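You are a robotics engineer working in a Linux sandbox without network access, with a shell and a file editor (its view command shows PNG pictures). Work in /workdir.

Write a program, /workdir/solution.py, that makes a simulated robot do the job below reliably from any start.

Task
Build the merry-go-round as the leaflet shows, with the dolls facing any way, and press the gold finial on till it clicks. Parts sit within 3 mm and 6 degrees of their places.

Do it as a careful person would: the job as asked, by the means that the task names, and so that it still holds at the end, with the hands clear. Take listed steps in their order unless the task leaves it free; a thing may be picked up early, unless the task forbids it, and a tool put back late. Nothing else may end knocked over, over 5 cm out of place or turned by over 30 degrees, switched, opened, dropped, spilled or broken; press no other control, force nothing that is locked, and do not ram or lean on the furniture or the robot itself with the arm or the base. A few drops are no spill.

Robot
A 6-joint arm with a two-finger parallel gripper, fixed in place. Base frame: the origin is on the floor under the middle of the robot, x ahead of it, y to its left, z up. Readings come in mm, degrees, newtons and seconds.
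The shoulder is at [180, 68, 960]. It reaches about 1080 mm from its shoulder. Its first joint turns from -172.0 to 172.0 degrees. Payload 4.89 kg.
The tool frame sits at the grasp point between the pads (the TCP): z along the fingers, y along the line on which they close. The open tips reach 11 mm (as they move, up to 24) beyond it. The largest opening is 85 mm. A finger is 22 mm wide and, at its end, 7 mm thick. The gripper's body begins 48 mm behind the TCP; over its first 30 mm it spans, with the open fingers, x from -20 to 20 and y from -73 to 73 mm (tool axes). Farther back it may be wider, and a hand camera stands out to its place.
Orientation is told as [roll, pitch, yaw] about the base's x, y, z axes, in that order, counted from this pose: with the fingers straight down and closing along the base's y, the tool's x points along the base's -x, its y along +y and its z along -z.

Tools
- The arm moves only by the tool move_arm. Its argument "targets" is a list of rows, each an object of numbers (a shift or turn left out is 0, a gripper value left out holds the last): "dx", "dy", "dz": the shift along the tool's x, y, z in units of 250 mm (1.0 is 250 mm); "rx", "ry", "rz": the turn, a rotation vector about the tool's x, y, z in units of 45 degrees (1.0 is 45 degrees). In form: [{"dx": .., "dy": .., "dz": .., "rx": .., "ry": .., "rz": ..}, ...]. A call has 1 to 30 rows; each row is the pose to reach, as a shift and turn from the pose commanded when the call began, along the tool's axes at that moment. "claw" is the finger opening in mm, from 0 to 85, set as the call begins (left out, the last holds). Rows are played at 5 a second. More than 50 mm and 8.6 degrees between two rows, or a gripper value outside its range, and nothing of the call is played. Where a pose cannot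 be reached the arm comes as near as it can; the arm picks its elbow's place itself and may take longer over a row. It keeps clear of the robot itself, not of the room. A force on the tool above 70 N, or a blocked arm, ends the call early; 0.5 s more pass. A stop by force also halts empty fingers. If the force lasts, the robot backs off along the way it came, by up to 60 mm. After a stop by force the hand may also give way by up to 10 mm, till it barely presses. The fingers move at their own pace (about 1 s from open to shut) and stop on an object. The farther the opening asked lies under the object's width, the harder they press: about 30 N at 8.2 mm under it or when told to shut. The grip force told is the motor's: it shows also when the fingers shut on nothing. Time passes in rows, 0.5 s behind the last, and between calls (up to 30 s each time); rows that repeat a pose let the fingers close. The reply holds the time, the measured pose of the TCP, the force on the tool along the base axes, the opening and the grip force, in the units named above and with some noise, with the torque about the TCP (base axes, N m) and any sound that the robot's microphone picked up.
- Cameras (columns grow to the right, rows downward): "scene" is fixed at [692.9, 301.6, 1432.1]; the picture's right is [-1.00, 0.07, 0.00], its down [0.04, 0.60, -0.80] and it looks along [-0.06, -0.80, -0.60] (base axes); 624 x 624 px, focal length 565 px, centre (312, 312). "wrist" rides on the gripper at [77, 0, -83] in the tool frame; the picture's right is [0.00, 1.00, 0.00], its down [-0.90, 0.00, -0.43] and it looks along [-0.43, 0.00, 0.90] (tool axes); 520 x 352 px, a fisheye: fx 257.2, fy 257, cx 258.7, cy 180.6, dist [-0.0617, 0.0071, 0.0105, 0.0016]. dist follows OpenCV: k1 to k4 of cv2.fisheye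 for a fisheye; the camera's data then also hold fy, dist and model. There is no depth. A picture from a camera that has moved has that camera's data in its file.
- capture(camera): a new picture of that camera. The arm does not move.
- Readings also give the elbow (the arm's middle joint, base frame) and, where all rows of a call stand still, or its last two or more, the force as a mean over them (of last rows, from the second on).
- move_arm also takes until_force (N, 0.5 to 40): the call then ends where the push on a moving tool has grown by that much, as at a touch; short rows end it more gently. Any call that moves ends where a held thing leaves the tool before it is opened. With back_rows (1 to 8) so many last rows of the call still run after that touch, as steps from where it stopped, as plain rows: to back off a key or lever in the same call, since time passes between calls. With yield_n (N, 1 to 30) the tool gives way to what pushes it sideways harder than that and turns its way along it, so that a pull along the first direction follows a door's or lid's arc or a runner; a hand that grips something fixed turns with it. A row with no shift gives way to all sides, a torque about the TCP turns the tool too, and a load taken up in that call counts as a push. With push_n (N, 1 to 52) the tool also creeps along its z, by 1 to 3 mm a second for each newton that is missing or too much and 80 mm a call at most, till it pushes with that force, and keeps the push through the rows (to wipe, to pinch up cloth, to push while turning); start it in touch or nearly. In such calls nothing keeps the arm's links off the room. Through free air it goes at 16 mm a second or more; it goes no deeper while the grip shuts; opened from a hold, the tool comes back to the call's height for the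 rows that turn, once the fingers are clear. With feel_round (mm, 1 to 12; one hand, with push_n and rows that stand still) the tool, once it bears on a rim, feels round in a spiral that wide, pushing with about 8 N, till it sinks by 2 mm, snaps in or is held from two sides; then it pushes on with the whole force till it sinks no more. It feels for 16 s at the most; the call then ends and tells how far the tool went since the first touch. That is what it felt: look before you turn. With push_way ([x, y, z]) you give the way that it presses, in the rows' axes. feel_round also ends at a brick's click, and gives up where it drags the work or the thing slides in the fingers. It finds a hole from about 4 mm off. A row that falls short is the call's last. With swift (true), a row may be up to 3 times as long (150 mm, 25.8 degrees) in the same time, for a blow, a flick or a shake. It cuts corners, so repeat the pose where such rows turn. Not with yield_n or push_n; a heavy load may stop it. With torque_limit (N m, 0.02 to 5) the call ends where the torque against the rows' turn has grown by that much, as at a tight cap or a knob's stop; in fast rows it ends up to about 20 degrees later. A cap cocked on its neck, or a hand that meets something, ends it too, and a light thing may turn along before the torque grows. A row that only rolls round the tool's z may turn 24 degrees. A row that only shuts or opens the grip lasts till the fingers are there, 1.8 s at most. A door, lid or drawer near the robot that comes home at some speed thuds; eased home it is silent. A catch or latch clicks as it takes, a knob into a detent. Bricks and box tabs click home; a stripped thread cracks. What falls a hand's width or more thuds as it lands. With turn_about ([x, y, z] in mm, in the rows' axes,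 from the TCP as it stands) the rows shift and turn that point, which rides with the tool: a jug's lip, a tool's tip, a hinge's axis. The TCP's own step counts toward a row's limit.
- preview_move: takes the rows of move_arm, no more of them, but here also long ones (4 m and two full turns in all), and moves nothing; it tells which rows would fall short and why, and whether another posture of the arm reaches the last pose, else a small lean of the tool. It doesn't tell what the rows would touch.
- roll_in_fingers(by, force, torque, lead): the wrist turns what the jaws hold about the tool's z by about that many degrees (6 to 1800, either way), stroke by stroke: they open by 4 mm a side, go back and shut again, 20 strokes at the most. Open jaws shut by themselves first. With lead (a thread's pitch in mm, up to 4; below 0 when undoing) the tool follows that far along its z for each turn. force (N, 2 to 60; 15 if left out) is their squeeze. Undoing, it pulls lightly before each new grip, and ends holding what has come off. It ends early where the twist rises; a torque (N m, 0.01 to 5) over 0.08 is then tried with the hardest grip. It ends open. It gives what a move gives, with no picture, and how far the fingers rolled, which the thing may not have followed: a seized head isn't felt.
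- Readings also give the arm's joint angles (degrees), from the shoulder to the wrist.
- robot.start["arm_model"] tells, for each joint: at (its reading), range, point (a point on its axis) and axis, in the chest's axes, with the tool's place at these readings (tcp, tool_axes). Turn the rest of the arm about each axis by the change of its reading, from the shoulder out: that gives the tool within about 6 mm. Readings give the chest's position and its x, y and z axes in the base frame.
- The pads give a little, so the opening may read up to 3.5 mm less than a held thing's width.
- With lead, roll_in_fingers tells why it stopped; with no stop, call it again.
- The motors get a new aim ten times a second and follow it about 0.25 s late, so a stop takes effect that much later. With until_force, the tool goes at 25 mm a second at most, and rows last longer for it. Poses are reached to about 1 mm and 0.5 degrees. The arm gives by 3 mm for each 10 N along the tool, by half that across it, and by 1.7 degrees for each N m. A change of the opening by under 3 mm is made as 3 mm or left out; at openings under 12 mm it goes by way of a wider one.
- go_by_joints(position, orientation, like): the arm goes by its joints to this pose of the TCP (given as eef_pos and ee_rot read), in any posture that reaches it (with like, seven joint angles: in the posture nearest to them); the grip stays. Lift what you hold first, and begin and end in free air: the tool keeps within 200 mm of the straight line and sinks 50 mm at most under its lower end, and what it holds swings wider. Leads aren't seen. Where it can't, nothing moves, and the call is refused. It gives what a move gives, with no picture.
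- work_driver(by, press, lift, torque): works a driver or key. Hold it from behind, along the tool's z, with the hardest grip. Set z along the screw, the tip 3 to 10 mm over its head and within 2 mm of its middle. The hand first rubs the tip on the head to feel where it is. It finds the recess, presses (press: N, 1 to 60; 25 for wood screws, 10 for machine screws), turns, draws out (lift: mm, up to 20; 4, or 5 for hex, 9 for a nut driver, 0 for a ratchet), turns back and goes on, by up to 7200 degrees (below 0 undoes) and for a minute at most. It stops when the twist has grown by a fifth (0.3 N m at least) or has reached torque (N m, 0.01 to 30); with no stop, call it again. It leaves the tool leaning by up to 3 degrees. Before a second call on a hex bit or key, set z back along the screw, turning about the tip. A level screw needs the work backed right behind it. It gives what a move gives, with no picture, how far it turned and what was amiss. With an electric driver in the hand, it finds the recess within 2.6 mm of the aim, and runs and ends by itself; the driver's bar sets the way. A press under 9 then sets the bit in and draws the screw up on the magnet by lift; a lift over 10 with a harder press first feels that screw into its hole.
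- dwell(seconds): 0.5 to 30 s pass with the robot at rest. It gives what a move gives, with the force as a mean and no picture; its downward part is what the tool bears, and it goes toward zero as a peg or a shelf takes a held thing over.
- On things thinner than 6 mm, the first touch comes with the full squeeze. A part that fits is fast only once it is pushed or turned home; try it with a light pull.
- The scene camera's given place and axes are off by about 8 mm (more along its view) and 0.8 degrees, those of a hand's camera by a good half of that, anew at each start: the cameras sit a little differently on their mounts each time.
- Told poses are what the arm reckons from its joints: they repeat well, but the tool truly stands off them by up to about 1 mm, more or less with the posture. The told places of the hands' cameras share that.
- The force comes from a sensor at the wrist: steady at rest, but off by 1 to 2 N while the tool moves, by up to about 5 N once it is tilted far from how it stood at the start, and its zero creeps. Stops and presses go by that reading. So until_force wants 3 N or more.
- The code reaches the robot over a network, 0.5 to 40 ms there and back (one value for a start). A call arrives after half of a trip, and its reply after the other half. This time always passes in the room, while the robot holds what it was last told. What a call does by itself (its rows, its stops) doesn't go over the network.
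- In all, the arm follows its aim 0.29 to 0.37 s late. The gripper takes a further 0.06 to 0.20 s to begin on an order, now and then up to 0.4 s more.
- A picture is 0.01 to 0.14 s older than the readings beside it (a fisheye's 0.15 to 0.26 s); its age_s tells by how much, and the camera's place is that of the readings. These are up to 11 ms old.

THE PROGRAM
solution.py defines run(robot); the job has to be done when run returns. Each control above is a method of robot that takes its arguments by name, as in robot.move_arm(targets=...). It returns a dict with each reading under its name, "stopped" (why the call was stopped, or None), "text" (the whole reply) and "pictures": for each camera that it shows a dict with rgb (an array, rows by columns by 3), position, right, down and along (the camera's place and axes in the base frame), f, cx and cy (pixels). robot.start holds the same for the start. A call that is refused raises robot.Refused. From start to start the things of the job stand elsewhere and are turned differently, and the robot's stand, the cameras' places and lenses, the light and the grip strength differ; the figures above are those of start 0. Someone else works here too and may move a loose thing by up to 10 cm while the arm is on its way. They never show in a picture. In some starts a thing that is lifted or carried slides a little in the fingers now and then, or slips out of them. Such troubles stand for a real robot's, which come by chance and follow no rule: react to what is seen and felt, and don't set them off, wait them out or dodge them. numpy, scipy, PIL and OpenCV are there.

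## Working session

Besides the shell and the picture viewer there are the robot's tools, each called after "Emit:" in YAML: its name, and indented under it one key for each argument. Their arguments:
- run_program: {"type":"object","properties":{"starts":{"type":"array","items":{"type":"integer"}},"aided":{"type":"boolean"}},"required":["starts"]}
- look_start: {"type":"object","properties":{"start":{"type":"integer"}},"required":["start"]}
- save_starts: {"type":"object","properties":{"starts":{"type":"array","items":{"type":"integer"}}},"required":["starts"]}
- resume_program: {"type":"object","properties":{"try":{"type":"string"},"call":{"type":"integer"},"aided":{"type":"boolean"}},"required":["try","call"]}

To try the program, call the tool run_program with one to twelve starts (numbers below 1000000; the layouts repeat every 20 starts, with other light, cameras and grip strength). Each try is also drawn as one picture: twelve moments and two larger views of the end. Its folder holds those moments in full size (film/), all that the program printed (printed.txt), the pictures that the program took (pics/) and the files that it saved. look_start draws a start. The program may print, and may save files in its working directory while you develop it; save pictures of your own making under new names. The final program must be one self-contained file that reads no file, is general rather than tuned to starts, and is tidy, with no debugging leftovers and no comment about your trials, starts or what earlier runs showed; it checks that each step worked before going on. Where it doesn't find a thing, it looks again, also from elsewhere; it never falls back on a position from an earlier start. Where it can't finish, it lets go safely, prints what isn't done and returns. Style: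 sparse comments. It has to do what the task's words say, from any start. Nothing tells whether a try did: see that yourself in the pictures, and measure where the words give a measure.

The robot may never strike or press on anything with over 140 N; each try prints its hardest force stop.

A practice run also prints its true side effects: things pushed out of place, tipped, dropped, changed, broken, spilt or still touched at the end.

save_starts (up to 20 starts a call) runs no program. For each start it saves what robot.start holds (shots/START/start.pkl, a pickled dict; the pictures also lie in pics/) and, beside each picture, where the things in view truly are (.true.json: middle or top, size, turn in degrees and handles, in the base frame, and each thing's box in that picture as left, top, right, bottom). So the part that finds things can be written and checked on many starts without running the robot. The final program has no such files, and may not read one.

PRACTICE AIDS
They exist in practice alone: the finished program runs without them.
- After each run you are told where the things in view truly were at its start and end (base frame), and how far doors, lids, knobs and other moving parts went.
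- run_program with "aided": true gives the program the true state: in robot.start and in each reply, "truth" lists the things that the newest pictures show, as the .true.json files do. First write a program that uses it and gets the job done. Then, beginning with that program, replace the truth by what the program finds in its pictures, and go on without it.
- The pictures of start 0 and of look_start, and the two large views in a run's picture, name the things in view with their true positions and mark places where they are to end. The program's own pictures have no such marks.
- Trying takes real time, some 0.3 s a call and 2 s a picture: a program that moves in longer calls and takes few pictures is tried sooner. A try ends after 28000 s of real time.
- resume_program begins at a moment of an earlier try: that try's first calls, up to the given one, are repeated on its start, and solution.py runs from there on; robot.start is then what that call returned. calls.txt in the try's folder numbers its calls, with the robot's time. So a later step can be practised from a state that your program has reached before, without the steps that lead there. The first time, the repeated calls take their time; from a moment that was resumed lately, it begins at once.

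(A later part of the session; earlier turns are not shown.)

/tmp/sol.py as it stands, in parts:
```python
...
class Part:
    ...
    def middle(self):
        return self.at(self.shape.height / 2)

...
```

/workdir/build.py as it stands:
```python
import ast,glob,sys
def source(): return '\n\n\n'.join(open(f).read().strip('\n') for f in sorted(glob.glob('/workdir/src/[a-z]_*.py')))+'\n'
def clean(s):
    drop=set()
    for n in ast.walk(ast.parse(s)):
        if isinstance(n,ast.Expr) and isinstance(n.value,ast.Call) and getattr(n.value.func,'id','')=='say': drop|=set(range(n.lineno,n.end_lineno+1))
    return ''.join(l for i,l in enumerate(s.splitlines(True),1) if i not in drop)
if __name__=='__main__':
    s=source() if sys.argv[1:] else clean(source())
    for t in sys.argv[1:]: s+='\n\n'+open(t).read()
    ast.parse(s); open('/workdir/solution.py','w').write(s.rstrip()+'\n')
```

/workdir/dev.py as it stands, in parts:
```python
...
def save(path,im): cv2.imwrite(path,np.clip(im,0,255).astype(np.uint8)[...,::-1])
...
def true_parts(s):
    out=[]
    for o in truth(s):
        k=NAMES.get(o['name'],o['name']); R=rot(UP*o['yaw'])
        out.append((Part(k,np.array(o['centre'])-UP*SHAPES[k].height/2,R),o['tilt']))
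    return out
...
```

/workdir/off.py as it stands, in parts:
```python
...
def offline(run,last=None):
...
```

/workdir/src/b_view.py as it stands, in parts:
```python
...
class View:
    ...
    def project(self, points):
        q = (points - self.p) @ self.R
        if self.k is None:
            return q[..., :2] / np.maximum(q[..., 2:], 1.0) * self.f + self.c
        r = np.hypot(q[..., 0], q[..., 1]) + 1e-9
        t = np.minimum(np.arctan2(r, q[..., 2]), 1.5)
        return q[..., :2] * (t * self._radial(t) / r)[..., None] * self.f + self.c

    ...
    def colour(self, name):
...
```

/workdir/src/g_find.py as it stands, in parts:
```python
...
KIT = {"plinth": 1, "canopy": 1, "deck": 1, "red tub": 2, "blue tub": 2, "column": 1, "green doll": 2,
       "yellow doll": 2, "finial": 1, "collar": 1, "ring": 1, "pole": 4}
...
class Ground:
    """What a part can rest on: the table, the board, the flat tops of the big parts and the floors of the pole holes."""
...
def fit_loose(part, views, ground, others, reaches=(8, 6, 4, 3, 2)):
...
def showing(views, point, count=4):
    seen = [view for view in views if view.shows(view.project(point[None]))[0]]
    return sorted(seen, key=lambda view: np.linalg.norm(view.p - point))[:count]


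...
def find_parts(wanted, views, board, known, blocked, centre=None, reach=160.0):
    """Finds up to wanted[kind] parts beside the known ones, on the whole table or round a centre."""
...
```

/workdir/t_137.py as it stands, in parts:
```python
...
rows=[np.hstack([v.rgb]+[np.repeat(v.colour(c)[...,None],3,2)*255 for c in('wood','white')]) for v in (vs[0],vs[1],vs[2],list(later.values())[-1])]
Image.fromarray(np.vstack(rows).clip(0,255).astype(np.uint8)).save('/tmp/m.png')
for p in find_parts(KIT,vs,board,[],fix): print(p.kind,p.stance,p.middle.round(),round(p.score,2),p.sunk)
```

```bash
cd /workdir && cat > t_135.py <<'E'
from off import *
vs,board,fix,b2,later=offline('026_start135',8)
print([v.grey.round() for v in vs])
tr=[p for p,_ in true_parts(135)]
for p in tr:
    if p.kind in('column',):
        near=showing(vs,p.middle)
        f=fit_loose(p,near,Ground(board),[]); print(p.kind,p.stance,p.middle.round(),f.middle.round(),round(f.score,2),[round(fit_loose(p,[v],Ground(board),[]).score,2) for v in near])
        rows=[np.hstack([v.rgb]+[np.repeat(v.colour(c)[...,None],3,2)*255 for c in('striped',)]) for v in near[:3]]
        print([v.project(p.middle).round() for v in near])
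Image.fromarray(np.vstack(rows).clip(0,255).astype(np.uint8)).save('/tmp/m.png')
poles=find_parts(Counter(pole=4),vs,board,[],fix)
for p in find_parts({**KIT,'pole':0},vs,board,poles,fix): print(p.kind,p.stance,p.middle.round(),round(p.score,2),p.sunk)
E
./py t_135.py; cat dbg.py rec.py
```

```text
[array([ 99., 109., 122.], dtype=float32), array([ 94., 104., 118.], dtype=float32), array([103., 112., 125.], dtype=float32), array([108., 111., 117.], dtype=float32), array([169., 160., 156.], dtype=float32), array([111., 118., 131.], dtype=float32), array([172., 161., 155.], dtype=float32)]
column upright [ 342. -773.  776.] [ 341. -772.  776.] 0.57 [np.float64(0.39), np.float64(0.54), np.float64(0.44), np.float64(0.72)]
[array([326., 177.]), array([232., 293.]), array([120.,  70.]), array([ 52., 149.])]
plinth upright [ 531. -438.  837.] 0.78 0.0
deck upright [ 677. -312.  763.] 0.73 0.0
canopy upright [ 371. -612.  773.] 0.68 0.0
red tub upright [698. -18. 759.] 0.86 0.0
red tub upright [ 580. -170.  759.] 0.84 0.0
blue tub upright [ 660. -137.  759.] 0.82 0.0
blue tub upright [ 506. -268.  759.] 0.79 0.0
green doll upright [ 514. -575.  776.] 0.73 0.0
collar upright [ 250. -679.  753.] 0.7 0.0
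green doll upright [ 224. -723.  776.] 0.69 0.0
yellow doll upright [ 279. -473.  776.] 0.68 0.0
finial lying [ 130. -669.  753.] 0.63 0.0
yellow doll upright [ 325. -456.  776.] 0.61 0.0
ring upright [ 115. -569.  752.] 0.65 0.0
def hb(h):
    return f"foot{h.p.round(1)} lean{np.degrees(np.arctan2(h.axis[0], -h.axis[2])):.1f} s{h.score:.2f}"
_NAMES = {'bearing ring':'ring','round deck':'deck','striped centre column':'column','yellow peg doll':'yellow doll','green peg doll':'green doll','canopy pole':'pole','striped canopy':'canopy','gold finial':'finial','blue collar':'collar','merry-go-round plinth':'plinth'}
def true_of(cell, kind):
    return [(o['centre'], o['yaw'], o.get('tilt')) for o in getattr(cell.robot, 'truth', None) or [] if _NAMES.get(o['name'], o['name']) == kind]
def true_held(cell, view):
    mid = cell.held.carried(*view.tool).middle
    t = sorted(true_of(cell, cell.held.kind), key=lambda o: np.linalg.norm(o[0] - mid))
    return (str((view.tool[1].T @ (t[0][0] - mid)).round(1)), t[0][2]) if t else None
import pickle as _pickle, traceback as _tb, time as _time, re as _re
np.set_printoptions(precision=2, suppress=True, linewidth=200)
_LOG = []
_OUT = open("trace.txt", "w")
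def say(*a):
    print(*[round(float(x), 2) if isinstance(x, (float, np.floating)) else x for x in a], file=_OUT, flush=True)
class _Rec:
    def __init__(s, robot):
        s._r = robot; s.Refused = robot.Refused; s.start = robot.start; s.n = 0; s.truth = robot.start.get("truth")
        _LOG.append(("start", {}, s._pack(robot.start)))
    def _pack(s, r):
        r = dict(r)
        r["pictures"] = {k: dict(v, rgb=cv2.imencode(".png", np.asarray(v["rgb"]))[1]) for k, v in (r.get("pictures") or {}).items()}
        return r
    def __getattr__(s, name):
        def call(**k):
            s.n += 1
            try: r = getattr(s._r, name)(**k)
            except s.Refused as e:
                _LOG.append((name, k, str(e))); say(f"  #{s.n} {name} REFUSED", e); raise
            _LOG.append((name, k, s._pack(r)))
            if r.get("truth") is not None: s.truth = r["truth"]
            if name == "capture": say(f"  #{s.n} capture")
            else:
                extra = [l for l in r["text"].split("\n") if l.split(":")[0] not in ("time","eef_pos","ee_rot","contact_force","torque","finger_gap","gripper_force","joint angles","elbow","chest position","chest axes","joints allow a turn about the tool's z of","truth","mean force") and not l.startswith("stopped")]
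                say(f"  #{s.n} t{r['time']} n{len(k.get('targets', []))}", {a: b for a, b in k.items() if a != "targets"} or "", r["eef_pos"], r["ee_rot"], "F", r["contact_force"], "g", r["finger_gap"], r["gripper_force"], (r["stopped"] or "").replace("the force on the tool changed by as much as was asked; the commanded pose now lies on the row's line, as far along as the tool got","TOUCH"), "MF%s" % r["mean force"] if "mean force" in r else "", extra or "", "")
            return r
        return call
_run = run
def run(robot):
    r = _Rec(robot)
    try: _run(r)
    except Exception:
        say(_tb.format_exc()); print(_tb.format_exc()[-600:])
    finally:
        _pickle.dump(_LOG, open("replies.pkl", "wb"))
```

View /tmp/m.png

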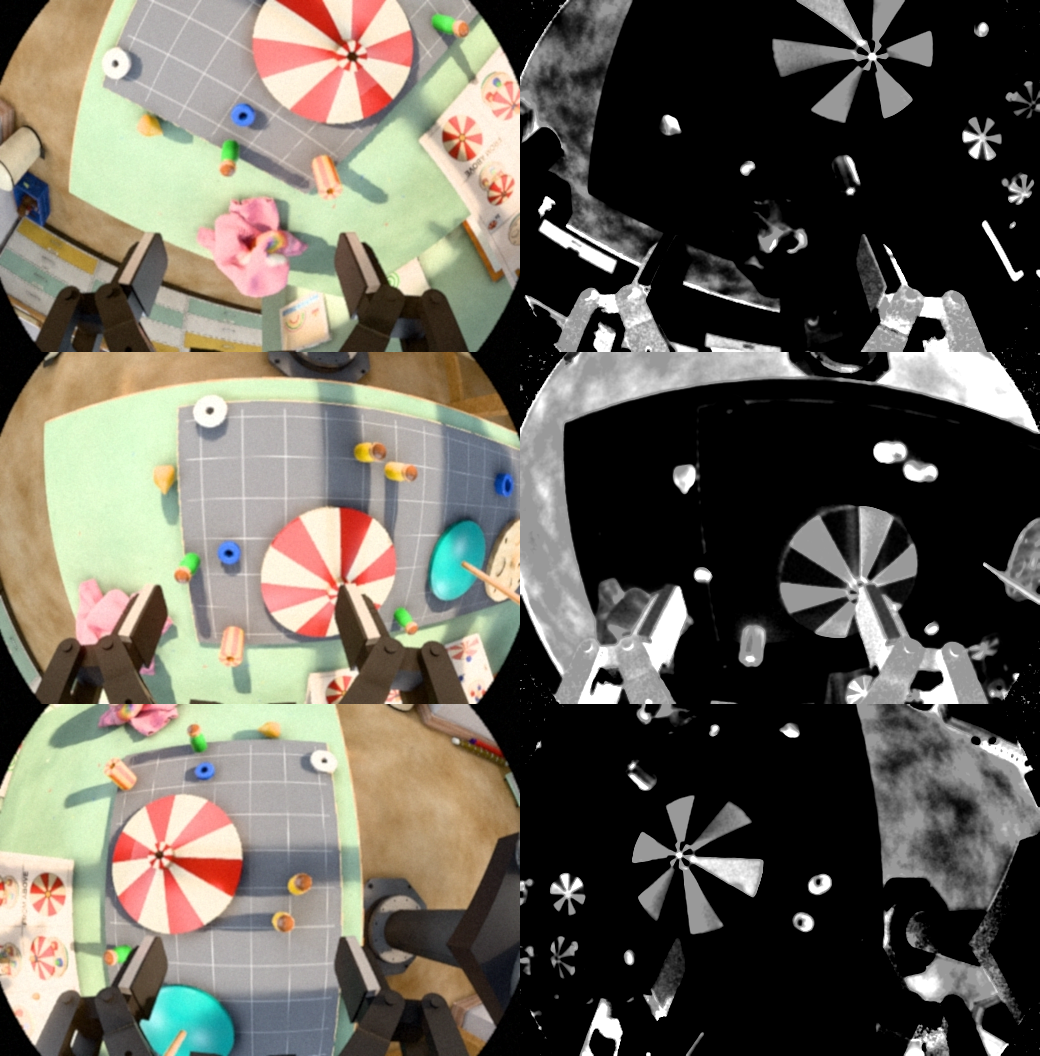

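```bash
cd /workdir && echo 'PATIENCE = 1500.0' > cap.py && python3 build.py dbg.py cap.py rec.py
```

```text
(no output)
```

Emit:
run_program:
  starts: [135,137]
  aided: true

```text
start 135: the program ran to its end; ended at 958 s after 558 calls; force stops 0; side effects: none; picture: runs/027_start135/film.png
truly, at the start (base frame, mm): bearing ring middle [115.0, -569.0, 752.0], turned 63.0 degrees; round deck middle [677.0, -312.0, 764.0], turned 49.0 degrees; striped centre column middle [342.0, -773.0, 776.0], turned -143.0 degrees; red tub middle [699.0, -18.0, 759.0], turned -46.0 degrees; yellow peg doll middle [325.0, -456.0, 776.0], turned 41.0 degrees; canopy pole middle [760.0, -124.0, 790.0], turned -135.0 degrees; blue tub middle [660.0, -137.0, 759.0], turned -115.0 degrees; green peg doll middle [514.0, -575.0, 776.0], turned -26.0 degrees; canopy pole middle [792.0, -156.0, 790.0], turned -135.0 degrees; red tub middle [580.0, -170.0, 759.0], turned -135.0 degrees; yellow peg doll middle [279.0, -473.0, 776.0], turned -72.0 degrees; canopy pole middle [824.0, -187.0, 790.0], turned -135.0 degrees; blue tub middle [506.0, -268.0, 759.0], turned 170.0 degrees; green peg doll middle [224.0, -723.0, 776.0], turned 132.0 degrees; canopy pole middle [856.0, -219.0, 790.0], turned -135.0 degrees; striped canopy middle [371.0, -612.0, 773.0], turned -135.0 degrees
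truly, at the end (base frame, mm): round deck middle [531.0, -439.0, 790.0], turned 47.0 degrees; blue tub middle [491.0, -400.0, 795.0], turned 157.0 degrees; canopy pole middle [533.0, -514.0, 820.0], turned -118.0 degrees; red tub middle [492.0, -480.0, 795.0], turned -169.0 degrees; yellow peg doll middle [492.0, -480.0, 817.0], turned -78.0 degrees; canopy pole middle [529.0, -362.0, 820.0], turned 171.0 degrees; green peg doll middle [490.0, -400.0, 817.0], turned -174.0 degrees; canopy pole middle [455.0, -440.0, 820.0], turned -58.0 degrees; striped canopy middle [531.0, -438.0, 880.0], turned -134.0 degrees; blue collar middle [531.0, -439.0, 910.0], turned 179.0 degrees; gold finial middle [530.0, -438.0, 933.0], turned -118.0 degrees; grey project board middle [499.0, -407.0, 752.0], turned -135.0 degrees; merry-go-round plinth middle [530.0, -438.0, 837.0], turned -135.0 degrees
blue tub: a move was stopped in row 9: the held thing left the tool; the commanded pose is now the measured one
pole: it has slid in the fingers
finial: it has slid in the fingers
The merry-go-round is built.

start 137: the program ran to its end; ended at 881 s after 520 calls; force stops 0; side effects: none; picture: runs/027_start137/film.png
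truly, at the start (base frame, mm): bearing ring middle [347.0, -817.0, 752.0], turned 158.0 degrees; round deck middle [792.0, -406.0, 764.0], turned -79.0 degrees; striped centre column middle [199.0, -714.0, 776.0], turned 155.0 degrees; red tub middle [925.0, -212.0, 757.0], turned 24.0 degrees; yellow peg doll middle [435.0, -555.0, 776.0], turned 136.0 degrees; canopy pole middle [866.0, -230.0, 790.0], turned -135.0 degrees; blue tub middle [748.0, -198.0, 759.0], turned 149.0 degrees; green peg doll middle [374.0, -633.0, 776.0], turned -20.0 degrees; canopy pole middle [898.0, -262.0, 790.0], turned -135.0 degrees; red tub middle [686.0, -276.0, 759.0], turned -135.0 degrees; yellow peg doll middle [447.0, -506.0, 776.0], turned -139.0 degrees; canopy pole middle [930.0, -293.0, 790.0], turned -135.0 degrees; blue tub middle [528.0, -482.0, 759.0], turned -74.0 degrees; green peg doll middle [314.0, -687.0, 776.0], turned -161.0 degrees; canopy pole middle [962.0, -325.0, 790.0], turned -135.0 degrees; striped canopy middle [491.0, -712.0, 773.0], turned -141.0 degrees
truly, at the end (base frame, mm): round deck middle [636.0, -544.0, 790.0], turned -44.0 degrees; blue tub middle [596.0, -504.0, 795.0], turned 156.0 degrees; canopy pole middle [637.0, -620.0, 820.0], turned -140.0 degrees; red tub middle [597.0, -584.0, 795.0], turned -150.0 degrees; yellow peg doll middle [596.0, -585.0, 817.0], turned -150.0 degrees; canopy pole middle [635.0, -467.0, 820.0], turned -168.0 degrees; green peg doll middle [595.0, -504.0, 817.0], turned -96.0 degrees; canopy pole middle [560.0, -545.0, 820.0], turned -80.0 degrees; striped canopy middle [636.0, -544.0, 880.0], turned -134.0 degrees; blue collar middle [636.0, -544.0, 910.0], turned 176.0 degrees; gold finial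 middle [636.0, -544.0, 933.0], turned -120.0 degrees; grey project board middle [605.0, -513.0, 752.0], turned -135.0 degrees; merry-go-round plinth middle [636.0, -544.0, 837.0], turned -135.0 degrees
red tub: it has slid in the fingers
The merry-go-round is built.
```

```bash
cd /workdir && python3 build.py && cp solution.py snap/028.py && python3 -m py_compile solution.py && (python3 -m pyflakes solution.py 2>/dev/null; true) && wc -l solution.py && grep -nE "say\(|true_of|truth|open\(|pickle|start [0-9]" solution.py; grep -n "#" solution.py; ls -la --time-style=full-iso runs/027_start135 runs/027_start137 | grep -E "film.png|solution.py|trace"; uptime
```

```text
2097 solution.py
74:# ---------------------------------------------------------------- pictures
188:                # Pale wood loses its tint where the picture is overexposed.
203:# ---------------------------------------------------------------- the hand's shape
241:# ---------------------------------------------------------------- the board
358:# ---------------------------------------------------------------- the parts
646:# ---------------------------------------------------------------- the things round the parts
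720:# ---------------------------------------------------------------- finding parts
928:# ---------------------------------------------------------------- the arm
1100:# ---------------------------------------------------------------- choosing grips
1213:            # Beside a step in the floor the fingers may go down into the gap or stay above the step.
1254:# ---------------------------------------------------------------- looking and moving
1256:# Camera places (u, v, height) over the board with the tool's yaw from the board's and its lean.
1434:        # The poles come first, as their wooden rack can pass for a lying part.
1515:# ---------------------------------------------------------------- taking and setting down
1691:# ---------------------------------------------------------------- the job
1823:                # A tub on its side is stood up first, so that its opening is seen before it goes in.
1899:            # A part that has slid in the fingers comes home early, each time at the same height.
-rw-r--r--   1 agent agent  1402054 1970-01-01 00:00:00.000000000 +0000 film.png
-rw-r--r--   1 agent agent   110136 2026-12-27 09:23:17.583610661 +0000 solution.py
-rw-r--r--   1 agent agent    77323 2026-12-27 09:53:31.471377840 +0000 trace.txt
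-rw-r--r--   1 agent agent  1342819 1970-01-01 00:00:00.000000000 +0000 film.png
-rw-r--r--   1 agent agent   110136 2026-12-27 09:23:17.126742902 +0000 solution.py
-rw-r--r--   1 agent agent    71183 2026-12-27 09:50:34.061701749 +0000 trace.txt
 09:54:57 up 20:38,  0 users,  load average: 0.06, 0.04, 0.11
```

```bash
cd /workdir && for d in runs/026_* runs/022_*; do echo $d $(stat -c %y $d/solution.py | cut -c12-19) $(ls -t $d/pics/*.png | head -1 | xargs stat -c %y | cut -c12-19) $(stat -c %y $d/printed.txt | cut -c12-19) $(stat -c %y $d | cut -c12-19); done
```

```text
runs/026_start120 06:39:58 00:00:00 07:11:59 07:12:45
runs/026_start122 06:39:23 00:00:00 07:05:21 07:06:06
runs/026_start125 06:39:57 00:00:00 07:09:26 07:10:09
runs/026_start128 06:40:33 00:00:00 07:04:39 07:05:20
runs/026_start132 06:39:22 00:00:00 07:04:22 07:05:03
runs/026_start133 06:40:31 00:00:00 07:05:00 07:05:39
runs/026_start134 06:39:59 00:00:00 07:08:28 07:09:22
runs/026_start135 06:39:55 00:00:00 09:07:09 09:10:59
runs/026_start136 06:40:36 00:00:00 07:07:12 07:07:52
runs/026_start137 06:40:36 00:00:00 06:44:12 06:44:31
runs/026_start138 06:39:20 00:00:00 07:08:56 07:09:47
runs/026_start139 06:39:22 00:00:00 07:04:59 07:05:41
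runs/022_start100 04:08:49 00:00:00 04:40:28 04:41:22
runs/022_start101 04:08:46 00:00:00 04:34:27 04:35:06
runs/022_start102 04:08:45 00:00:00 04:34:26 04:35:03
runs/022_start103 04:07:10 00:00:00 04:33:41 04:34:17
runs/022_start104 04:07:10 00:00:00 04:32:28 04:33:01
runs/022_start105 04:07:11 00:00:00 04:33:53 04:34:31
runs/022_start106 04:07:58 00:00:00 04:31:38 04:32:24
runs/022_start107 04:08:43 00:00:00 04:33:59 04:34:33
runs/022_start108 04:07:11 00:00:00 04:34:01 04:34:38
runs/022_start109 04:07:58 00:00:00 04:34:56 04:35:35
runs/022_start110 04:07:58 00:00:00 04:33:05 04:33:40
runs/022_start111 04:07:56 00:00:00 04:33:50 04:34:26
```

Emit:
run_program:
  starts: [140,141,142,143,144,145,146,147,148,149,150,151]

```text
start 140: the program ran to its end; ended at 976 s after 593 calls; force stops 0; side effects: none; picture: runs/028_start140/film.png
truly, at the start (base frame, mm): bearing ring middle [490.0, -858.0, 752.0], turned 162.0 degrees; round deck middle [841.0, -354.0, 764.0], turned -135.0 degrees; striped centre column middle [273.0, -746.0, 768.0], turned -176.0 degrees; red tub middle [691.0, -210.0, 759.0], turned 145.0 degrees; yellow peg doll middle [389.0, -621.0, 776.0], turned -158.0 degrees; canopy pole middle [902.0, -195.0, 790.0], turned -135.0 degrees; blue tub middle [774.0, -188.0, 759.0], turned -135.0 degrees; green peg doll middle [471.0, -495.0, 776.0], turned -152.0 degrees; canopy pole middle [933.0, -226.0, 790.0], turned -135.0 degrees; red tub middle [742.0, -267.0, 759.0], turned 126.0 degrees; yellow peg doll middle [458.0, -567.0, 776.0], turned -150.0 degrees; canopy pole middle [965.0, -258.0, 790.0], turned -135.0 degrees; blue tub middle [527.0, -433.0, 759.0], turned -92.0 degrees; green peg doll middle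 [417.0, -771.0, 776.0], turned -27.0 degrees; canopy pole middle [997.0, -290.0, 790.0], turned -135.0 degrees; striped canopy middle [513.0, -682.0, 773.0], turned -135.0 degrees
truly, at the end (base frame, mm): round deck middle [672.0, -509.0, 790.0], turned -135.0 degrees; red tub middle [633.0, -549.0, 795.0], turned 118.0 degrees; blue tub middle [632.0, -470.0, 795.0], turned -160.0 degrees; canopy pole middle [595.0, -509.0, 820.0], turned -82.0 degrees; striped canopy middle [672.0, -509.0, 880.0], turned -135.0 degrees; blue collar middle [672.0, -510.0, 910.0], turned 138.0 degrees; gold finial middle [672.0, -509.0, 933.0], turned 109.0 degrees; grey project board middle [640.0, -477.0, 752.0], turned -135.0 degrees
deck: a move was stopped in row 9: the held thing left the tool; the commanded pose is now the measured one
column: it has slid in the fingers
yellow doll: it has slid in the fingers
yellow doll: it has slid in the fingers
The merry-go-round is built.

start 141: the program ran to its end; ended at 891 s after 556 calls; force stops 0; side effects: none; picture: runs/028_start141/film.png
truly, at the start (base frame, mm): bearing ring middle [239.0, -789.0, 752.0], turned -121.0 degrees; round deck middle [692.0, -328.0, 764.0], turned -59.0 degrees; striped centre column middle [153.0, -598.0, 776.0], turned -14.0 degrees; red tub middle [598.0, -120.0, 756.0], turned -47.0 degrees; yellow peg doll middle [369.0, -475.0, 776.0], turned 74.0 degrees; canopy pole middle [760.0, -194.0, 790.0], turned -135.0 degrees; blue tub middle [633.0, -187.0, 759.0], turned -135.0 degrees; green peg doll middle [391.0, -426.0, 776.0], turned 0.0 degrees; canopy pole middle [792.0, -226.0, 790.0], turned -135.0 degrees; red tub middle [580.0, -240.0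, 759.0], turned -135.0 degrees; yellow peg doll middle [246.0, -595.0, 776.0], turned -115.0 degrees; canopy pole middle [824.0, -258.0, 790.0], turned -135.0 degrees; blue tub middle [462.0, -385.0, 759.0], turned -27.0 degrees; green peg doll middle [142.0, -696.0, 776.0], turned 45.0 degrees; canopy pole middle [856.0, -290.0, 790.0], turned -135.0 degrees; striped canopy middle [371.0, -682.0, 773.0], turned -135.0 degrees
truly, at the end (base frame, mm): round deck middle [531.0, -510.0, 790.0], turned -134.0 degrees; canopy pole middle [607.0, -508.0, 820.0], turned 80.0 degrees; blue tub middle [490.0, -470.0, 795.0], turned 161.0 degrees; red tub middle [569.0, -470.0, 795.0], turned -19.0 degrees; yellow peg doll middle [570.0, -469.0, 817.0], turned 7.0 degrees; canopy pole middle [529.0, -433.0, 820.0], turned 171.0 degrees; green peg doll middle [490.0, -470.0, 817.0], turned 63.0 degrees; striped canopy middle [530.0, -510.0, 880.0], turned -134.0 degrees; blue collar middle [530.0, -509.0, 910.0], turned -16.0 degrees; gold finial middle [530.0, -509.0, 933.0], turned -108.0 degrees; grey project board middle [498.0, -477.0, 752.0], turned -135.0 degrees; merry-go-round plinth middle [530.0, -509.0, 837.0], turned -135.0 degrees
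column: a move was stopped in row 9: the held thing left the tool; the commanded pose is now the measured one
The merry-go-round is built.

start 142: the program ran to its end; ended at 1091 s after 667 calls; force stops 0; side effects: none; picture: runs/028_start142/film.png
truly, at the start (base frame, mm): bearing ring middle [272.0, -866.0, 752.0], turned -135.0 degrees; round deck middle [650.0, -415.0, 764.0], turned -24.0 degrees; striped centre column middle [219.0, -789.0, 776.0], turned -43.0 degrees; red tub middle [857.0, -276.0, 755.0], turned 86.0 degrees; yellow peg doll middle [351.0, -525.0, 776.0], turned 4.0 degrees; canopy pole middle [725.0, -230.0, 790.0], turned -135.0 degrees; blue tub middle [598.0, -223.0, 759.0], turned -135.0 degrees; green peg doll middle [413.0, -461.0, 776.0], turned 32.0 degrees; canopy pole middle [757.0, -262.0, 790.0], turned -135.0 degrees; red tub middle [569.0, -279.0, 759.0], turned 129.0 degrees; yellow peg doll middle [204.0, -675.0, 776.0], turned 85.0 degrees; canopy pole middle [788.0, -293.0, 790.0], turned -135.0 degrees; blue tub middle [461.0, -372.0, 759.0], turned -22.0 degrees; green peg doll middle [81.0, -664.0, 776.0], turned 78.0 degrees; canopy pole middle [820.0, -325.0, 790.0], turned -135.0 degrees; striped canopy middle [336.0, -718.0, 773.0], turned -135.0 degrees
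truly, at the end (base frame, mm): round deck middle [496.0, -545.0, 790.0], turned -44.0 degrees; blue tub middle [455.0, -507.0, 795.0], turned -129.0 degrees; canopy pole middle [420.0, -547.0, 820.0], turned 86.0 degrees; red tub middle [458.0, -586.0, 795.0], turned 97.0 degrees; striped canopy middle [496.0, -546.0, 880.0], turned -134.0 degrees; blue collar middle [496.0, -545.0, 910.0], turned -120.0 degrees; gold finial middle [496.0, -545.0, 933.0], turned 140.0 degrees; grey project board middle [463.0, -513.0, 752.0], turned -135.0 degrees
pole: a move was stopped in row 7: the held thing left the tool; the commanded pose is now the measured one
pole: it has slid in the fingers
pole: it has slid in the fingers
finial: it has slid in the fingers
finial: it has slid in the fingers
The merry-go-round is built.

start 143: the program ran to its end; ended at 981 s after 566 calls; force stops 0; side effects: none; picture: runs/028_start143/film.png
truly, at the start (base frame, mm): bearing ring middle [55.0, -573.0, 752.0], turned -74.0 degrees; round deck middle [647.0, -255.0, 764.0], turned -157.0 degrees; striped centre column middle [100.0, -641.0, 768.0], turned -39.0 degrees; red tub middle [631.0, -14.0, 759.0], turned -121.0 degrees; yellow peg doll middle [225.0, -469.0, 776.0], turned -34.0 degrees; canopy pole middle [725.0, -89.0, 790.0], turned -135.0 degrees; blue tub middle [597.0, -81.0, 759.0], turned -135.0 degrees; green peg doll middle [202.0, -529.0, 776.0], turned 69.0 degrees; canopy pole middle [757.0, -120.0, 790.0], turned -135.0 degrees; red tub middle [544.0, -134.0, 759.0], turned -135.0 degrees; yellow peg doll middle [450.0, -512.0, 776.0], turned -165.0 degrees; canopy pole middle [788.0, -152.0, 790.0], turned -135.0 degrees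; blue tub middle [399.0, -304.0, 759.0], turned -80.0 degrees; green peg doll middle [134.0, -669.0, 768.0], turned -129.0 degrees; canopy pole middle [820.0, -184.0, 790.0], turned -135.0 degrees; striped canopy middle [336.0, -576.0, 773.0], turned -135.0 degrees
truly, at the end (base frame, mm): round deck middle [496.0, -403.0, 790.0], turned -134.0 degrees; yellow peg doll middle [457.0, -444.0, 817.0], turned -53.0 degrees; blue tub middle [456.0, -365.0, 795.0], turned 145.0 degrees; canopy pole middle [497.0, -479.0, 820.0], turned -178.0 degrees; red tub middle [457.0, -444.0, 795.0], turned -179.0 degrees; canopy pole middle [494.0, -327.0, 820.0], turned 171.0 degrees; blue tub middle [536.0, -442.0, 795.0], turned -64.0 degrees; green peg doll middle [455.0, -364.0, 817.0], turned -104.0 degrees; canopy pole middle [420.0, -405.0, 820.0], turned -57.0 degrees; striped canopy middle [496.0, -403.0, 880.0], turned -134.0 degrees; blue collar middle [495.0, -403.0, 910.0], turned -116.0 degrees; gold finial middle [495.0, -403.0, 933.0], turned -91.0 degrees; grey project board middle [463.0, -371.0, 752.0], turned -135.0 degrees; merry-go-round plinth middle [495.0, -403.0, 837.0], turned -135.0 degrees
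column: it has slid in the fingers
blue tub: a move was stopped in row 9: the held thing left the tool; the commanded pose is now the measured one
blue tub: it has slid in the fingers
blue tub: a move was stopped in row 4: the held thing left the tool; the commanded pose is now the measured one
The merry-go-round is built.

start 144: the program ran to its end; ended at 931 s after 524 calls; force stops 0; side effects: none; picture: runs/028_start144/film.png
truly, at the start (base frame, mm): bearing ring middle [343.0, -866.0, 752.0], turned -135.0 degrees; round deck middle [718.0, -365.0, 764.0], turned 47.0 degrees; striped centre column middle [213.0, -850.0, 754.0], turned -39.0 degrees; red tub middle [574.0, -222.0, 757.0], turned -133.0 degrees; yellow peg doll middle [662.0, -591.0, 776.0], turned 88.0 degrees; canopy pole middle [795.0, -230.0, 790.0], turned -135.0 degrees; blue tub middle [668.0, -223.0, 759.0], turned -135.0 degrees; green peg doll middle [444.0, -496.0, 776.0], turned -179.0 degrees; canopy pole middle [827.0, -262.0, 790.0], turned -135.0 degrees; red tub middle [615.0, -276.0, 759.0], turned -135.0 degrees; yellow peg doll middle [296.0, -644.0, 776.0], turned -16.0 degrees; canopy pole middle [859.0, -294.0, 790.0], turned -135.0 degrees; blue tub middle [539.0, -410.0, 759.0], turned -33.0 degrees; green peg doll middle [154.0, -687.0, 776.0], turned -6.0 degrees; canopy pole middle [891.0, -325.0, 790.0], turned -135.0 degrees; striped canopy middle [406.0, -718.0, 773.0], turned -135.0 degrees
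truly, at the end (base frame, mm): round deck middle [565.0, -545.0, 790.0], turned 44.0 degrees; yellow peg doll middle [606.0, -505.0, 817.0], turned 108.0 degrees; canopy pole middle [641.0, -546.0, 820.0], turned 118.0 degrees; blue tub middle [526.0, -504.0, 795.0], turned -151.0 degrees; red tub middle [606.0, -505.0, 795.0], turned -130.0 degrees; canopy pole middle [566.0, -469.0, 820.0], turned 170.0 degrees; green peg doll middle [526.0, -505.0, 817.0], turned -11.0 degrees; striped canopy middle [565.0, -545.0, 880.0], turned -135.0 degrees; blue collar middle [565.0, -545.0, 910.0], turned -15.0 degrees; gold finial middle [565.0, -545.0, 933.0], turned 175.0 degrees; grey project board middle [534.0, -513.0, 752.0], turned -135.0 degrees; merry-go-round plinth middle [565.0, -545.0, 837.0], turned -135.0 degrees
finial: it has slid in the fingers
finial: the fingers did not close on it
The merry-go-round is built.

start 145: the program ran to its end; ended at 801 s after 466 calls; force stops 0; side effects: none; picture: runs/028_start145/film.png
truly, at the start (base frame, mm): bearing ring middle [378.0, -902.0, 752.0], turned -135.0 degrees; round deck middle [771.0, -424.0, 764.0], turned -135.0 degrees; striped centre column middle [208.0, -684.0, 776.0], turned 54.0 degrees; red tub middle [615.0, -263.0, 759.0], turned -101.0 degrees; yellow peg doll middle [634.0, -687.0, 776.0], turned -1.0 degrees; canopy pole middle [831.0, -265.0, 790.0], turned -135.0 degrees; blue tub middle [720.0, -239.0, 759.0], turned 125.0 degrees; green peg doll middle [535.0, -687.0, 776.0], turned 6.0 degrees; canopy pole middle [863.0, -297.0, 790.0], turned -135.0 degrees; red tub middle [662.0, -335.0, 759.0], turned 106.0 degrees; yellow peg doll middle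 [361.0, -669.0, 776.0], turned -81.0 degrees; canopy pole middle [894.0, -329.0, 790.0], turned -135.0 degrees; blue tub middle [549.0, -415.0, 759.0], turned 28.0 degrees; green peg doll middle [282.0, -712.0, 776.0], turned -11.0 degrees; canopy pole middle [926.0, -361.0, 790.0], turned -135.0 degrees; striped canopy middle [440.0, -772.0, 773.0], turned 133.0 degrees
truly, at the end (base frame, mm): round deck middle [601.0, -580.0, 790.0], turned -135.0 degrees; red tub middle [562.0, -620.0, 795.0], turned -119.0 degrees; blue tub middle [562.0, -540.0, 795.0], turned 111.0 degrees; canopy pole middle [601.0, -504.0, 820.0], turned -160.0 degrees; canopy pole middle [525.0, -580.0, 820.0], turned -80.0 degrees; striped canopy middle [601.0, -580.0, 880.0], turned 105.0 degrees; blue collar middle [601.0, -580.0, 910.0], turned -141.0 degrees; gold finial middle [601.0, -580.0, 933.0], turned -120.0 degrees; grey project board middle [569.0, -548.0, 752.0], turned -135.0 degrees
The merry-go-round is built.

start 146: the program ran to its end; ended at 1027 s after 583 calls; force stops 0; side effects: none; picture: runs/028_start146/film.png
truly, at the start (base frame, mm): bearing ring middle [362.0, -812.0, 752.0], turned -52.0 degrees; round deck middle [735.0, -318.0, 764.0], turned -135.0 degrees; striped centre column middle [177.0, -756.0, 754.0], turned -41.0 degrees; red tub middle [684.0, -62.0, 759.0], turned 59.0 degrees; yellow peg doll middle [298.0, -536.0, 776.0], turned -130.0 degrees; canopy pole middle [795.0, -159.0, 790.0], turned -135.0 degrees; blue tub middle [668.0, -152.0, 759.0], turned -135.0 degrees; green peg doll middle [503.0, -344.0, 776.0], turned 139.0 degrees; canopy pole middle [827.0, -191.0, 790.0], turned -135.0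 degrees; red tub middle [615.0, -205.0, 759.0], turned -135.0 degrees; yellow peg doll middle [247.0, -569.0, 776.0], turned -135.0 degrees; canopy pole middle [859.0, -223.0, 790.0], turned -135.0 degrees; blue tub middle [576.0, -289.0, 759.0], turned -90.0 degrees; green peg doll middle [180.0, -611.0, 776.0], turned -7.0 degrees; canopy pole middle [891.0, -255.0, 790.0], turned -135.0 degrees; striped canopy middle [407.0, -647.0, 773.0], turned -135.0 degrees
truly, at the end (base frame, mm): round deck middle [566.0, -474.0, 790.0], turned -134.0 degrees; red tub middle [604.0, -434.0, 795.0], turned 24.0 degrees; canopy pole middle [490.0, -475.0, 820.0], turned -52.0 degrees; blue tub middle [525.0, -435.0, 795.0], turned -149.0 degrees; canopy pole middle [642.0, -473.0, 820.0], turned 99.0 degrees; yellow peg doll middle [604.0, -434.0, 817.0], turned -109.0 degrees; green peg doll middle [525.0, -434.0, 817.0], turned 19.0 degrees; canopy pole middle [565.0, -398.0, 820.0], turned 59.0 degrees; striped canopy middle [565.0, -474.0, 880.0], turned -134.0 degrees; blue collar middle [565.0, -474.0, 910.0], turned -63.0 degrees; gold finial middle [565.0, -474.0, 933.0], turned -130.0 degrees; grey project board middle [534.0, -442.0, 752.0], turned -135.0 degrees; merry-go-round plinth middle [565.0, -474.0, 837.0], turned -135.0 degrees
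deck: a move was stopped in row 4: the held thing left the tool; the commanded pose is now the measured one
pole: a move was stopped in row 13: the held thing left the tool; the commanded pose is now the measured one
canopy: a move was stopped in row 9: the held thing left the tool; the commanded pose is now the measured one
finial: it has slid in the fingers
The merry-go-round is built.

start 147: the program ran to its end; ended at 927 s after 554 calls; force stops 0; side effects: none; picture: runs/028_start147/film.png
truly, at the start (base frame, mm): bearing ring middle [254.0, -555.0, 752.0], turned 41.0 degrees; round deck middle [822.0, -325.0, 764.0], turned -41.0 degrees; striped centre column middle [343.0, -691.0, 776.0], turned 57.0 degrees; red tub middle [813.0, -40.0, 759.0], turned -56.0 degrees; yellow peg doll middle [571.0, -352.0, 776.0], turned -148.0 degrees; canopy pole middle [902.0, -124.0, 790.0], turned -135.0 degrees; blue tub middle [755.0, -142.0, 759.0], turned 2.0 degrees; green peg doll middle [505.0, -442.0, 776.0], turned 162.0 degrees; canopy pole middle [933.0, -156.0, 790.0], turned -135.0 degrees; red tub middle [735.0, -213.0, 759.0], turned 134.0 degrees; yellow peg doll middle [365.0, -543.0, 776.0], turned 44.0 degrees; canopy pole middle [965.0, -188.0, 790.0], turned -135.0 degrees; blue tub middle [668.0, -250.0, 759.0], turned -179.0 degrees; green peg doll middle [321.0, -563.0, 776.0], turned -135.0 degrees; canopy pole middle [997.0, -219.0, 790.0], turned -135.0 degrees; striped canopy middle [532.0, -632.0, 773.0], turned -50.0 degrees
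truly, at the end (base frame, mm): round deck middle [672.0, -439.0, 790.0], turned -46.0 degrees; red tub middle [713.0, -400.0, 795.0], turned 108.0 degrees; canopy pole middle [749.0, -440.0, 820.0], turned 88.0 degrees; blue tub middle [633.0, -398.0, 795.0], turned 7.0 degrees; green peg doll middle [633.0, -398.0, 817.0], turned 178.0 degrees; canopy pole middle [596.0, -438.0, 820.0], turned -30.0 degrees; yellow peg doll middle [713.0, -399.0, 817.0], turned -159.0 degrees; canopy pole middle [673.0, -362.0, 820.0], turned 109.0 degrees; striped canopy middle [672.0, -439.0, 880.0], turned -16.0 degrees; blue collar middle [672.0, -439.0, 910.0], turned -31.0 degrees; gold finial middle [672.0, -438.0, 933.0], turned -133.0 degrees; grey project board middle [640.0, -407.0, 752.0], turned -135.0 degrees; merry-go-round plinth middle [672.0, -438.0, 837.0], turned -135.0 degrees
pole: a move was stopped in row 13: the held thing left the tool; the commanded pose is now the measured one
pole: it has slid in the fingers
The merry-go-round is built.

start 148: the program ran to its end; ended at 834 s after 477 calls; force stops 0; side effects: none; picture: runs/028_start148/film.png
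truly, at the start (base frame, mm): bearing ring middle [424.0, -813.0, 752.0], turned 74.0 degrees; round deck middle [860.0, -390.0, 764.0], turned 46.0 degrees; striped centre column middle [274.0, -655.0, 776.0], turned -142.0 degrees; red tub middle [585.0, -212.0, 757.0], turned -89.0 degrees; yellow peg doll middle [472.0, -427.0, 776.0], turned -2.0 degrees; canopy pole middle [831.0, -194.0, 790.0], turned -135.0 degrees; blue tub middle [742.0, -204.0, 759.0], turned 131.0 degrees; green peg doll middle [330.0, -585.0, 776.0], turned 7.0 degrees; canopy pole middle [863.0, -226.0, 790.0], turned -135.0 degrees; red tub middle [687.0, -252.0, 759.0], turned 111.0 degrees; yellow peg doll middle [431.0, -508.0, 776.0], turned 9.0 degrees; canopy pole middle [894.0, -258.0, 790.0], turned -135.0 degrees; blue tub middle [533.0, -380.0, 759.0], turned 129.0 degrees; green peg doll middle [160.0, -669.0, 776.0], turned 43.0 degrees; canopy pole middle [926.0, -290.0, 790.0], turned -135.0 degrees; striped canopy middle [479.0, -655.0, 773.0], turned 37.0 degrees
truly, at the end (base frame, mm): round deck middle [601.0, -509.0, 790.0], turned 45.0 degrees; canopy pole middle [677.0, -509.0, 820.0], turned 119.0 degrees; blue tub middle [562.0, -470.0, 795.0], turned -8.0 degrees; red tub middle [641.0, -470.0, 795.0], turned -134.0 degrees; yellow peg doll middle [641.0, -470.0, 817.0], turned 4.0 degrees; canopy pole middle [601.0, -433.0, 820.0], turned 170.0 degrees; green peg doll middle [562.0, -471.0, 817.0], turned 33.0 degrees; striped canopy middle [602.0, -509.0, 880.0], turned 45.0 degrees; blue collar middle [602.0, -509.0, 910.0], turned -125.0 degrees; gold finial middle [601.0, -509.0, 933.0], turned -109.0 degrees; grey project board middle [569.0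, -477.0, 752.0], turned -135.0 degrees; merry-go-round plinth middle [601.0, -509.0, 837.0], turned -135.0 degrees
The merry-go-round is built.

start 149: the program ran to its end; ended at 903 s after 551 calls; force stops 0; side effects: none; picture: runs/028_start149/film.png
truly, at the start (base frame, mm): bearing ring middle [172.0, -773.0, 749.0], turned 51.0 degrees; round deck middle [710.0, -366.0, 764.0], turned -42.0 degrees; striped centre column middle [218.0, -675.0, 776.0], turned -147.0 degrees; red tub middle [726.0, -135.0, 759.0], turned -72.0 degrees; yellow peg doll middle [327.0, -559.0, 776.0], turned -133.0 degrees; canopy pole middle [760.0, -195.0, 790.0], turned -135.0 degrees; blue tub middle [665.0, -210.0, 759.0], turned -141.0 degrees; green peg doll middle [281.0, -576.0, 776.0], turned 55.0 degrees; canopy pole middle [792.0, -226.0, 790.0], turned -135.0 degrees; red tub middle [580.0, -241.0, 759.0], turned -135.0 degrees; yellow peg doll middle [443.0, -420.0, 776.0], turned -146.0 degrees; canopy pole middle [824.0, -258.0, 790.0], turned -135.0 degrees; blue tub middle [508.0, -347.0, 759.0], turned 178.0 degrees; green peg doll middle [266.0, -742.0, 776.0], turned 171.0 degrees; canopy pole middle [856.0, -290.0, 790.0], turned -135.0 degrees; striped canopy middle [401.0, -663.0, 773.0], turned 140.0 degrees
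truly, at the end (base frame, mm): round deck middle [531.0, -510.0, 790.0], turned -45.0 degrees; blue tub middle [491.0, -471.0, 795.0], turned -137.0 degrees; canopy pole middle [531.0, -587.0, 820.0], turned 10.0 degrees; red tub middle [491.0, -551.0, 795.0], turned -159.0 degrees; yellow peg doll middle [491.0, -551.0, 817.0], turned 150.0 degrees; canopy pole middle [530.0, -434.0, 820.0], turned 171.0 degrees; green peg doll middle [491.0, -471.0, 817.0], turned 174.0 degrees; canopy pole middle [455.0, -511.0, 820.0], turned -58.0 degrees; striped canopy middle [530.0, -511.0, 880.0], turned 105.0 degrees; blue collar middle [530.0, -510.0, 910.0], turned 161.0 degrees; gold finial middle [530.0, -510.0, 933.0], turned 159.0 degrees; grey project board middle [498.0, -478.0, 752.0], turned -135.0 degrees; merry-go-round plinth middle [530.0, -510.0, 837.0], turned -135.0 degrees
ring: it has slid in the fingers
finial: it has slid in the fingers
The merry-go-round is built.

start 150: the program ran to its end; ended at 942 s after 542 calls; force stops 0; side effects: none; picture: runs/028_start150/film.png
truly, at the start (base frame, mm): bearing ring middle [487.0, -851.0, 752.0], turned 108.0 degrees; round deck middle [841.0, -354.0, 764.0], turned -135.0 degrees; striped centre column middle [309.0, -687.0, 776.0], turned -46.0 degrees; red tub middle [653.0, -205.0, 756.0], turned 173.0 degrees; yellow peg doll middle [547.0, -429.0, 776.0], turned -63.0 degrees; canopy pole middle [902.0, -194.0, 790.0], turned -135.0 degrees; blue tub middle [803.0, -209.0, 759.0], turned -63.0 degrees; green peg doll middle [499.0, -513.0, 776.0], turned -129.0 degrees; canopy pole middle [933.0, -226.0, 790.0], turned -135.0 degrees; red tub middle [721.0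, -240.0, 759.0], turned -135.0 degrees; yellow peg doll middle [365.0, -590.0, 776.0], turned -135.0 degrees; canopy pole middle [965.0, -258.0, 790.0], turned -135.0 degrees; blue tub middle [614.0, -385.0, 759.0], turned 25.0 degrees; green peg doll middle [360.0, -655.0, 776.0], turned 15.0 degrees; canopy pole middle [997.0, -290.0, 790.0], turned -135.0 degrees; striped canopy middle [513.0, -682.0, 773.0], turned -135.0 degrees
truly, at the end (base frame, mm): round deck middle [672.0, -509.0, 790.0], turned -137.0 degrees; canopy pole middle [748.0, -511.0, 820.0], turned -161.0 degrees; blue tub middle [634.0, -468.0, 795.0], turned -80.0 degrees; red tub middle [712.0, -471.0, 795.0], turned -12.0 degrees; yellow peg doll middle [712.0, -471.0, 817.0], turned -10.0 degrees; canopy pole middle [674.0, -433.0, 820.0], turned 159.0 degrees; striped canopy middle [672.0, -509.0, 880.0], turned -137.0 degrees; blue collar middle [672.0, -509.0, 910.0], turned -110.0 degrees; gold finial middle [672.0, -509.0, 933.0], turned 70.0 degrees; grey project board middle [640.0, -477.0, 752.0], turned -135.0 degrees; merry-go-round plinth middle [672.0, -509.0, 837.0], turned -135.0 degrees
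column: it has slid in the fingers
canopy: a move was stopped in row 4: the held thing left the tool; the commanded pose is now the measured one
The merry-go-round is built.

start 151: the program ran to its end; ended at 884 s after 501 calls; force stops 0; side effects: none; picture: runs/028_start151/film.png
truly, at the start (base frame, mm): bearing ring middle [308.0, -760.0, 752.0], turned -135.0 degrees; round deck middle [701.0, -292.0, 764.0], turned -173.0 degrees; striped centre column middle [256.0, -734.0, 776.0], turned 120.0 degrees; red tub middle [702.0, -12.0, 759.0], turned -117.0 degrees; yellow peg doll middle [576.0, -568.0, 776.0], turned -96.0 degrees; canopy pole middle [760.0, -124.0, 790.0], turned -135.0 degrees; blue tub middle [633.0, -117.0, 759.0], turned -135.0 degrees; green peg doll middle [368.0, -392.0, 776.0], turned -18.0 degrees; canopy pole middle [792.0, -156.0, 790.0], turned -135.0 degrees; red tub middle [580.0, -170.0, 759.0], turned -135.0 degrees; yellow peg doll middle [489.0, -552.0, 776.0], turned -160.0 degrees; canopy pole middle [824.0, -187.0, 790.0], turned -135.0 degrees; blue tub middle [469.0, -332.0, 759.0], turned -34.0 degrees; green peg doll middle [208.0, -577.0, 776.0], turned -139.0 degrees; canopy pole middle [856.0, -219.0, 790.0], turned -135.0 degrees; striped canopy middle [371.0, -612.0, 773.0], turned -135.0 degrees
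truly, at the end (base frame, mm): round deck middle [531.0, -439.0, 790.0], turned 134.0 degrees; red tub middle [571.0, -400.0, 795.0], turned 6.0 degrees; blue tub middle [492.0, -398.0, 795.0], turned -151.0 degrees; canopy pole middle [532.0, -362.0, 820.0], turned 169.0 degrees; striped canopy middle [531.0, -439.0, 880.0], turned -136.0 degrees; blue collar middle [530.0, -439.0, 910.0], turned 28.0 degrees; gold finial middle [530.0, -439.0, 933.0], turned -120.0 degrees; grey project board middle [499.0, -407.0, 752.0], turned -135.0 degrees
The merry-go-round is built.
```

```bash
cd /workdir && cat pre_canopy.py && ./py pre_canopy.py /tmp/m2.png runs/028_start* ; for d in runs/028_start*; do echo $d $(grep -ciE "click|snap" $d/calls.txt $d/printed.txt) ; done; tail -12 runs/028_start145/calls.txt | cut -c1-220; ls runs/028_start145 runs/028_start145/film; cmp solution.py runs/028_start145/solution.py && echo same
```

```text
import sys,glob,json,numpy as np,cv2
from PIL import Image, ImageDraw
# last hand picture in which the bare deck is in view, cropped round the toy
def proj(c,P):
    d=np.array(P)-c['position']; x,y,z=d@c['right'],d@c['down'],d@c['along']
    r=np.hypot(x,y); th=np.arctan2(r,z); k=c['dist']; t=th*(1+k[0]*th**2+k[1]*th**4+k[2]*th**6+k[3]*th**8)
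    return c['cx']+c['f']*t*x/r, c['cy']+c['fy']*t*y/r
tiles=[]
for d in sys.argv[2:]:
    fs=sorted(glob.glob(d+'/pics/*_wrist.png'),key=lambda f:int(f.split('/')[-1].split('_')[0]))
    # toy's place: the tool's place over the finial at the last picture
    c=json.load(open(fs[-1][:-3]+'json')); pos=np.array(c['position']); al=np.array(c['along']); dn=np.array(c['down'])
    z=0.90*al-0.43*dn; x=-0.43*al-0.90*dn; tcp=pos-77*x+83*z
    toy=np.r_[tcp[:2],810]
    best=[]
    for f in fs[::-1]:
        c=json.load(open(f[:-3]+'json')); u,v=proj(c,toy)
        if not(90<u<430 and 70<v<250) or np.linalg.norm(toy-c['position'])<250: continue
        im=Image.open(f).convert('RGB').crop((int(u-100),int(v-100),int(u+100),int(v+100)))
        h=cv2.cvtColor(np.array(im)[50:150,50:150],cv2.COLOR_RGB2HSV)
        red=(((h[...,0]<8)|(h[...,0]>172))&(h[...,1]>120)).mean()
        if red<0.18: best.append((f,im))
        if len(best)==2: break
    for f,im in best:
        im=im.resize((260,260),Image.LANCZOS); ImageDraw.Draw(im).text((3,3),d.split('start')[-1]+' '+f.split('/')[-1][:3],fill=(255,255,0)); tiles.append(im)
W=Image.new('RGB',(260*6,260*((len(tiles)+5)//6)))
for k,t in enumerate(tiles): W.paste(t,((k%6)*260,(k//6)*260))
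W.save(sys.argv[1])
runs/028_start140 runs/028_start140/calls.txt:0 runs/028_start140/printed.txt:0
runs/028_start141 runs/028_start141/calls.txt:0 runs/028_start141/printed.txt:0
runs/028_start142 runs/028_start142/calls.txt:0 runs/028_start142/printed.txt:0
runs/028_start143 runs/028_start143/calls.txt:0 runs/028_start143/printed.txt:0
runs/028_start144 runs/028_start144/calls.txt:0 runs/028_start144/printed.txt:0
runs/028_start145 runs/028_start145/calls.txt:0 runs/028_start145/printed.txt:0
runs/028_start146 runs/028_start146/calls.txt:0 runs/028_start146/printed.txt:0
runs/028_start147 runs/028_start147/calls.txt:0 runs/028_start147/printed.txt:0
runs/028_start148 runs/028_start148/calls.txt:0 runs/028_start148/printed.txt:0
runs/028_start149 runs/028_start149/calls.txt:0 runs/028_start149/printed.txt:0
runs/028_start150 runs/028_start150/calls.txt:0 runs/028_start150/printed.txt:0
runs/028_start151 runs/028_start151/calls.txt:0 runs/028_start151/printed.txt:0
455 783.9 s move_arm
456 786.5 s move_arm
457 788.0 s move_arm
458 789.5 s move_arm
459 791.0 s move_arm
460 792.5 s move_arm
461 793.4 s move_arm
462 795.0 s move_arm
463 796.8 s move_arm
464 797.6 s move_arm
465 797.7 s capture
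466 801.0 s move_arm
runs/028_start145:
calls.txt
film
film.png
pics
printed.txt
solution.py

runs/028_start145/film:
00_0s.png
01_39s.png
02_76s.png
03_104s.png
04_136s.png
05_195s.png
06_244s.png
07_343s.png
08_431s.png
09_531s.png
10_729s.png
11_801s.png
same
```

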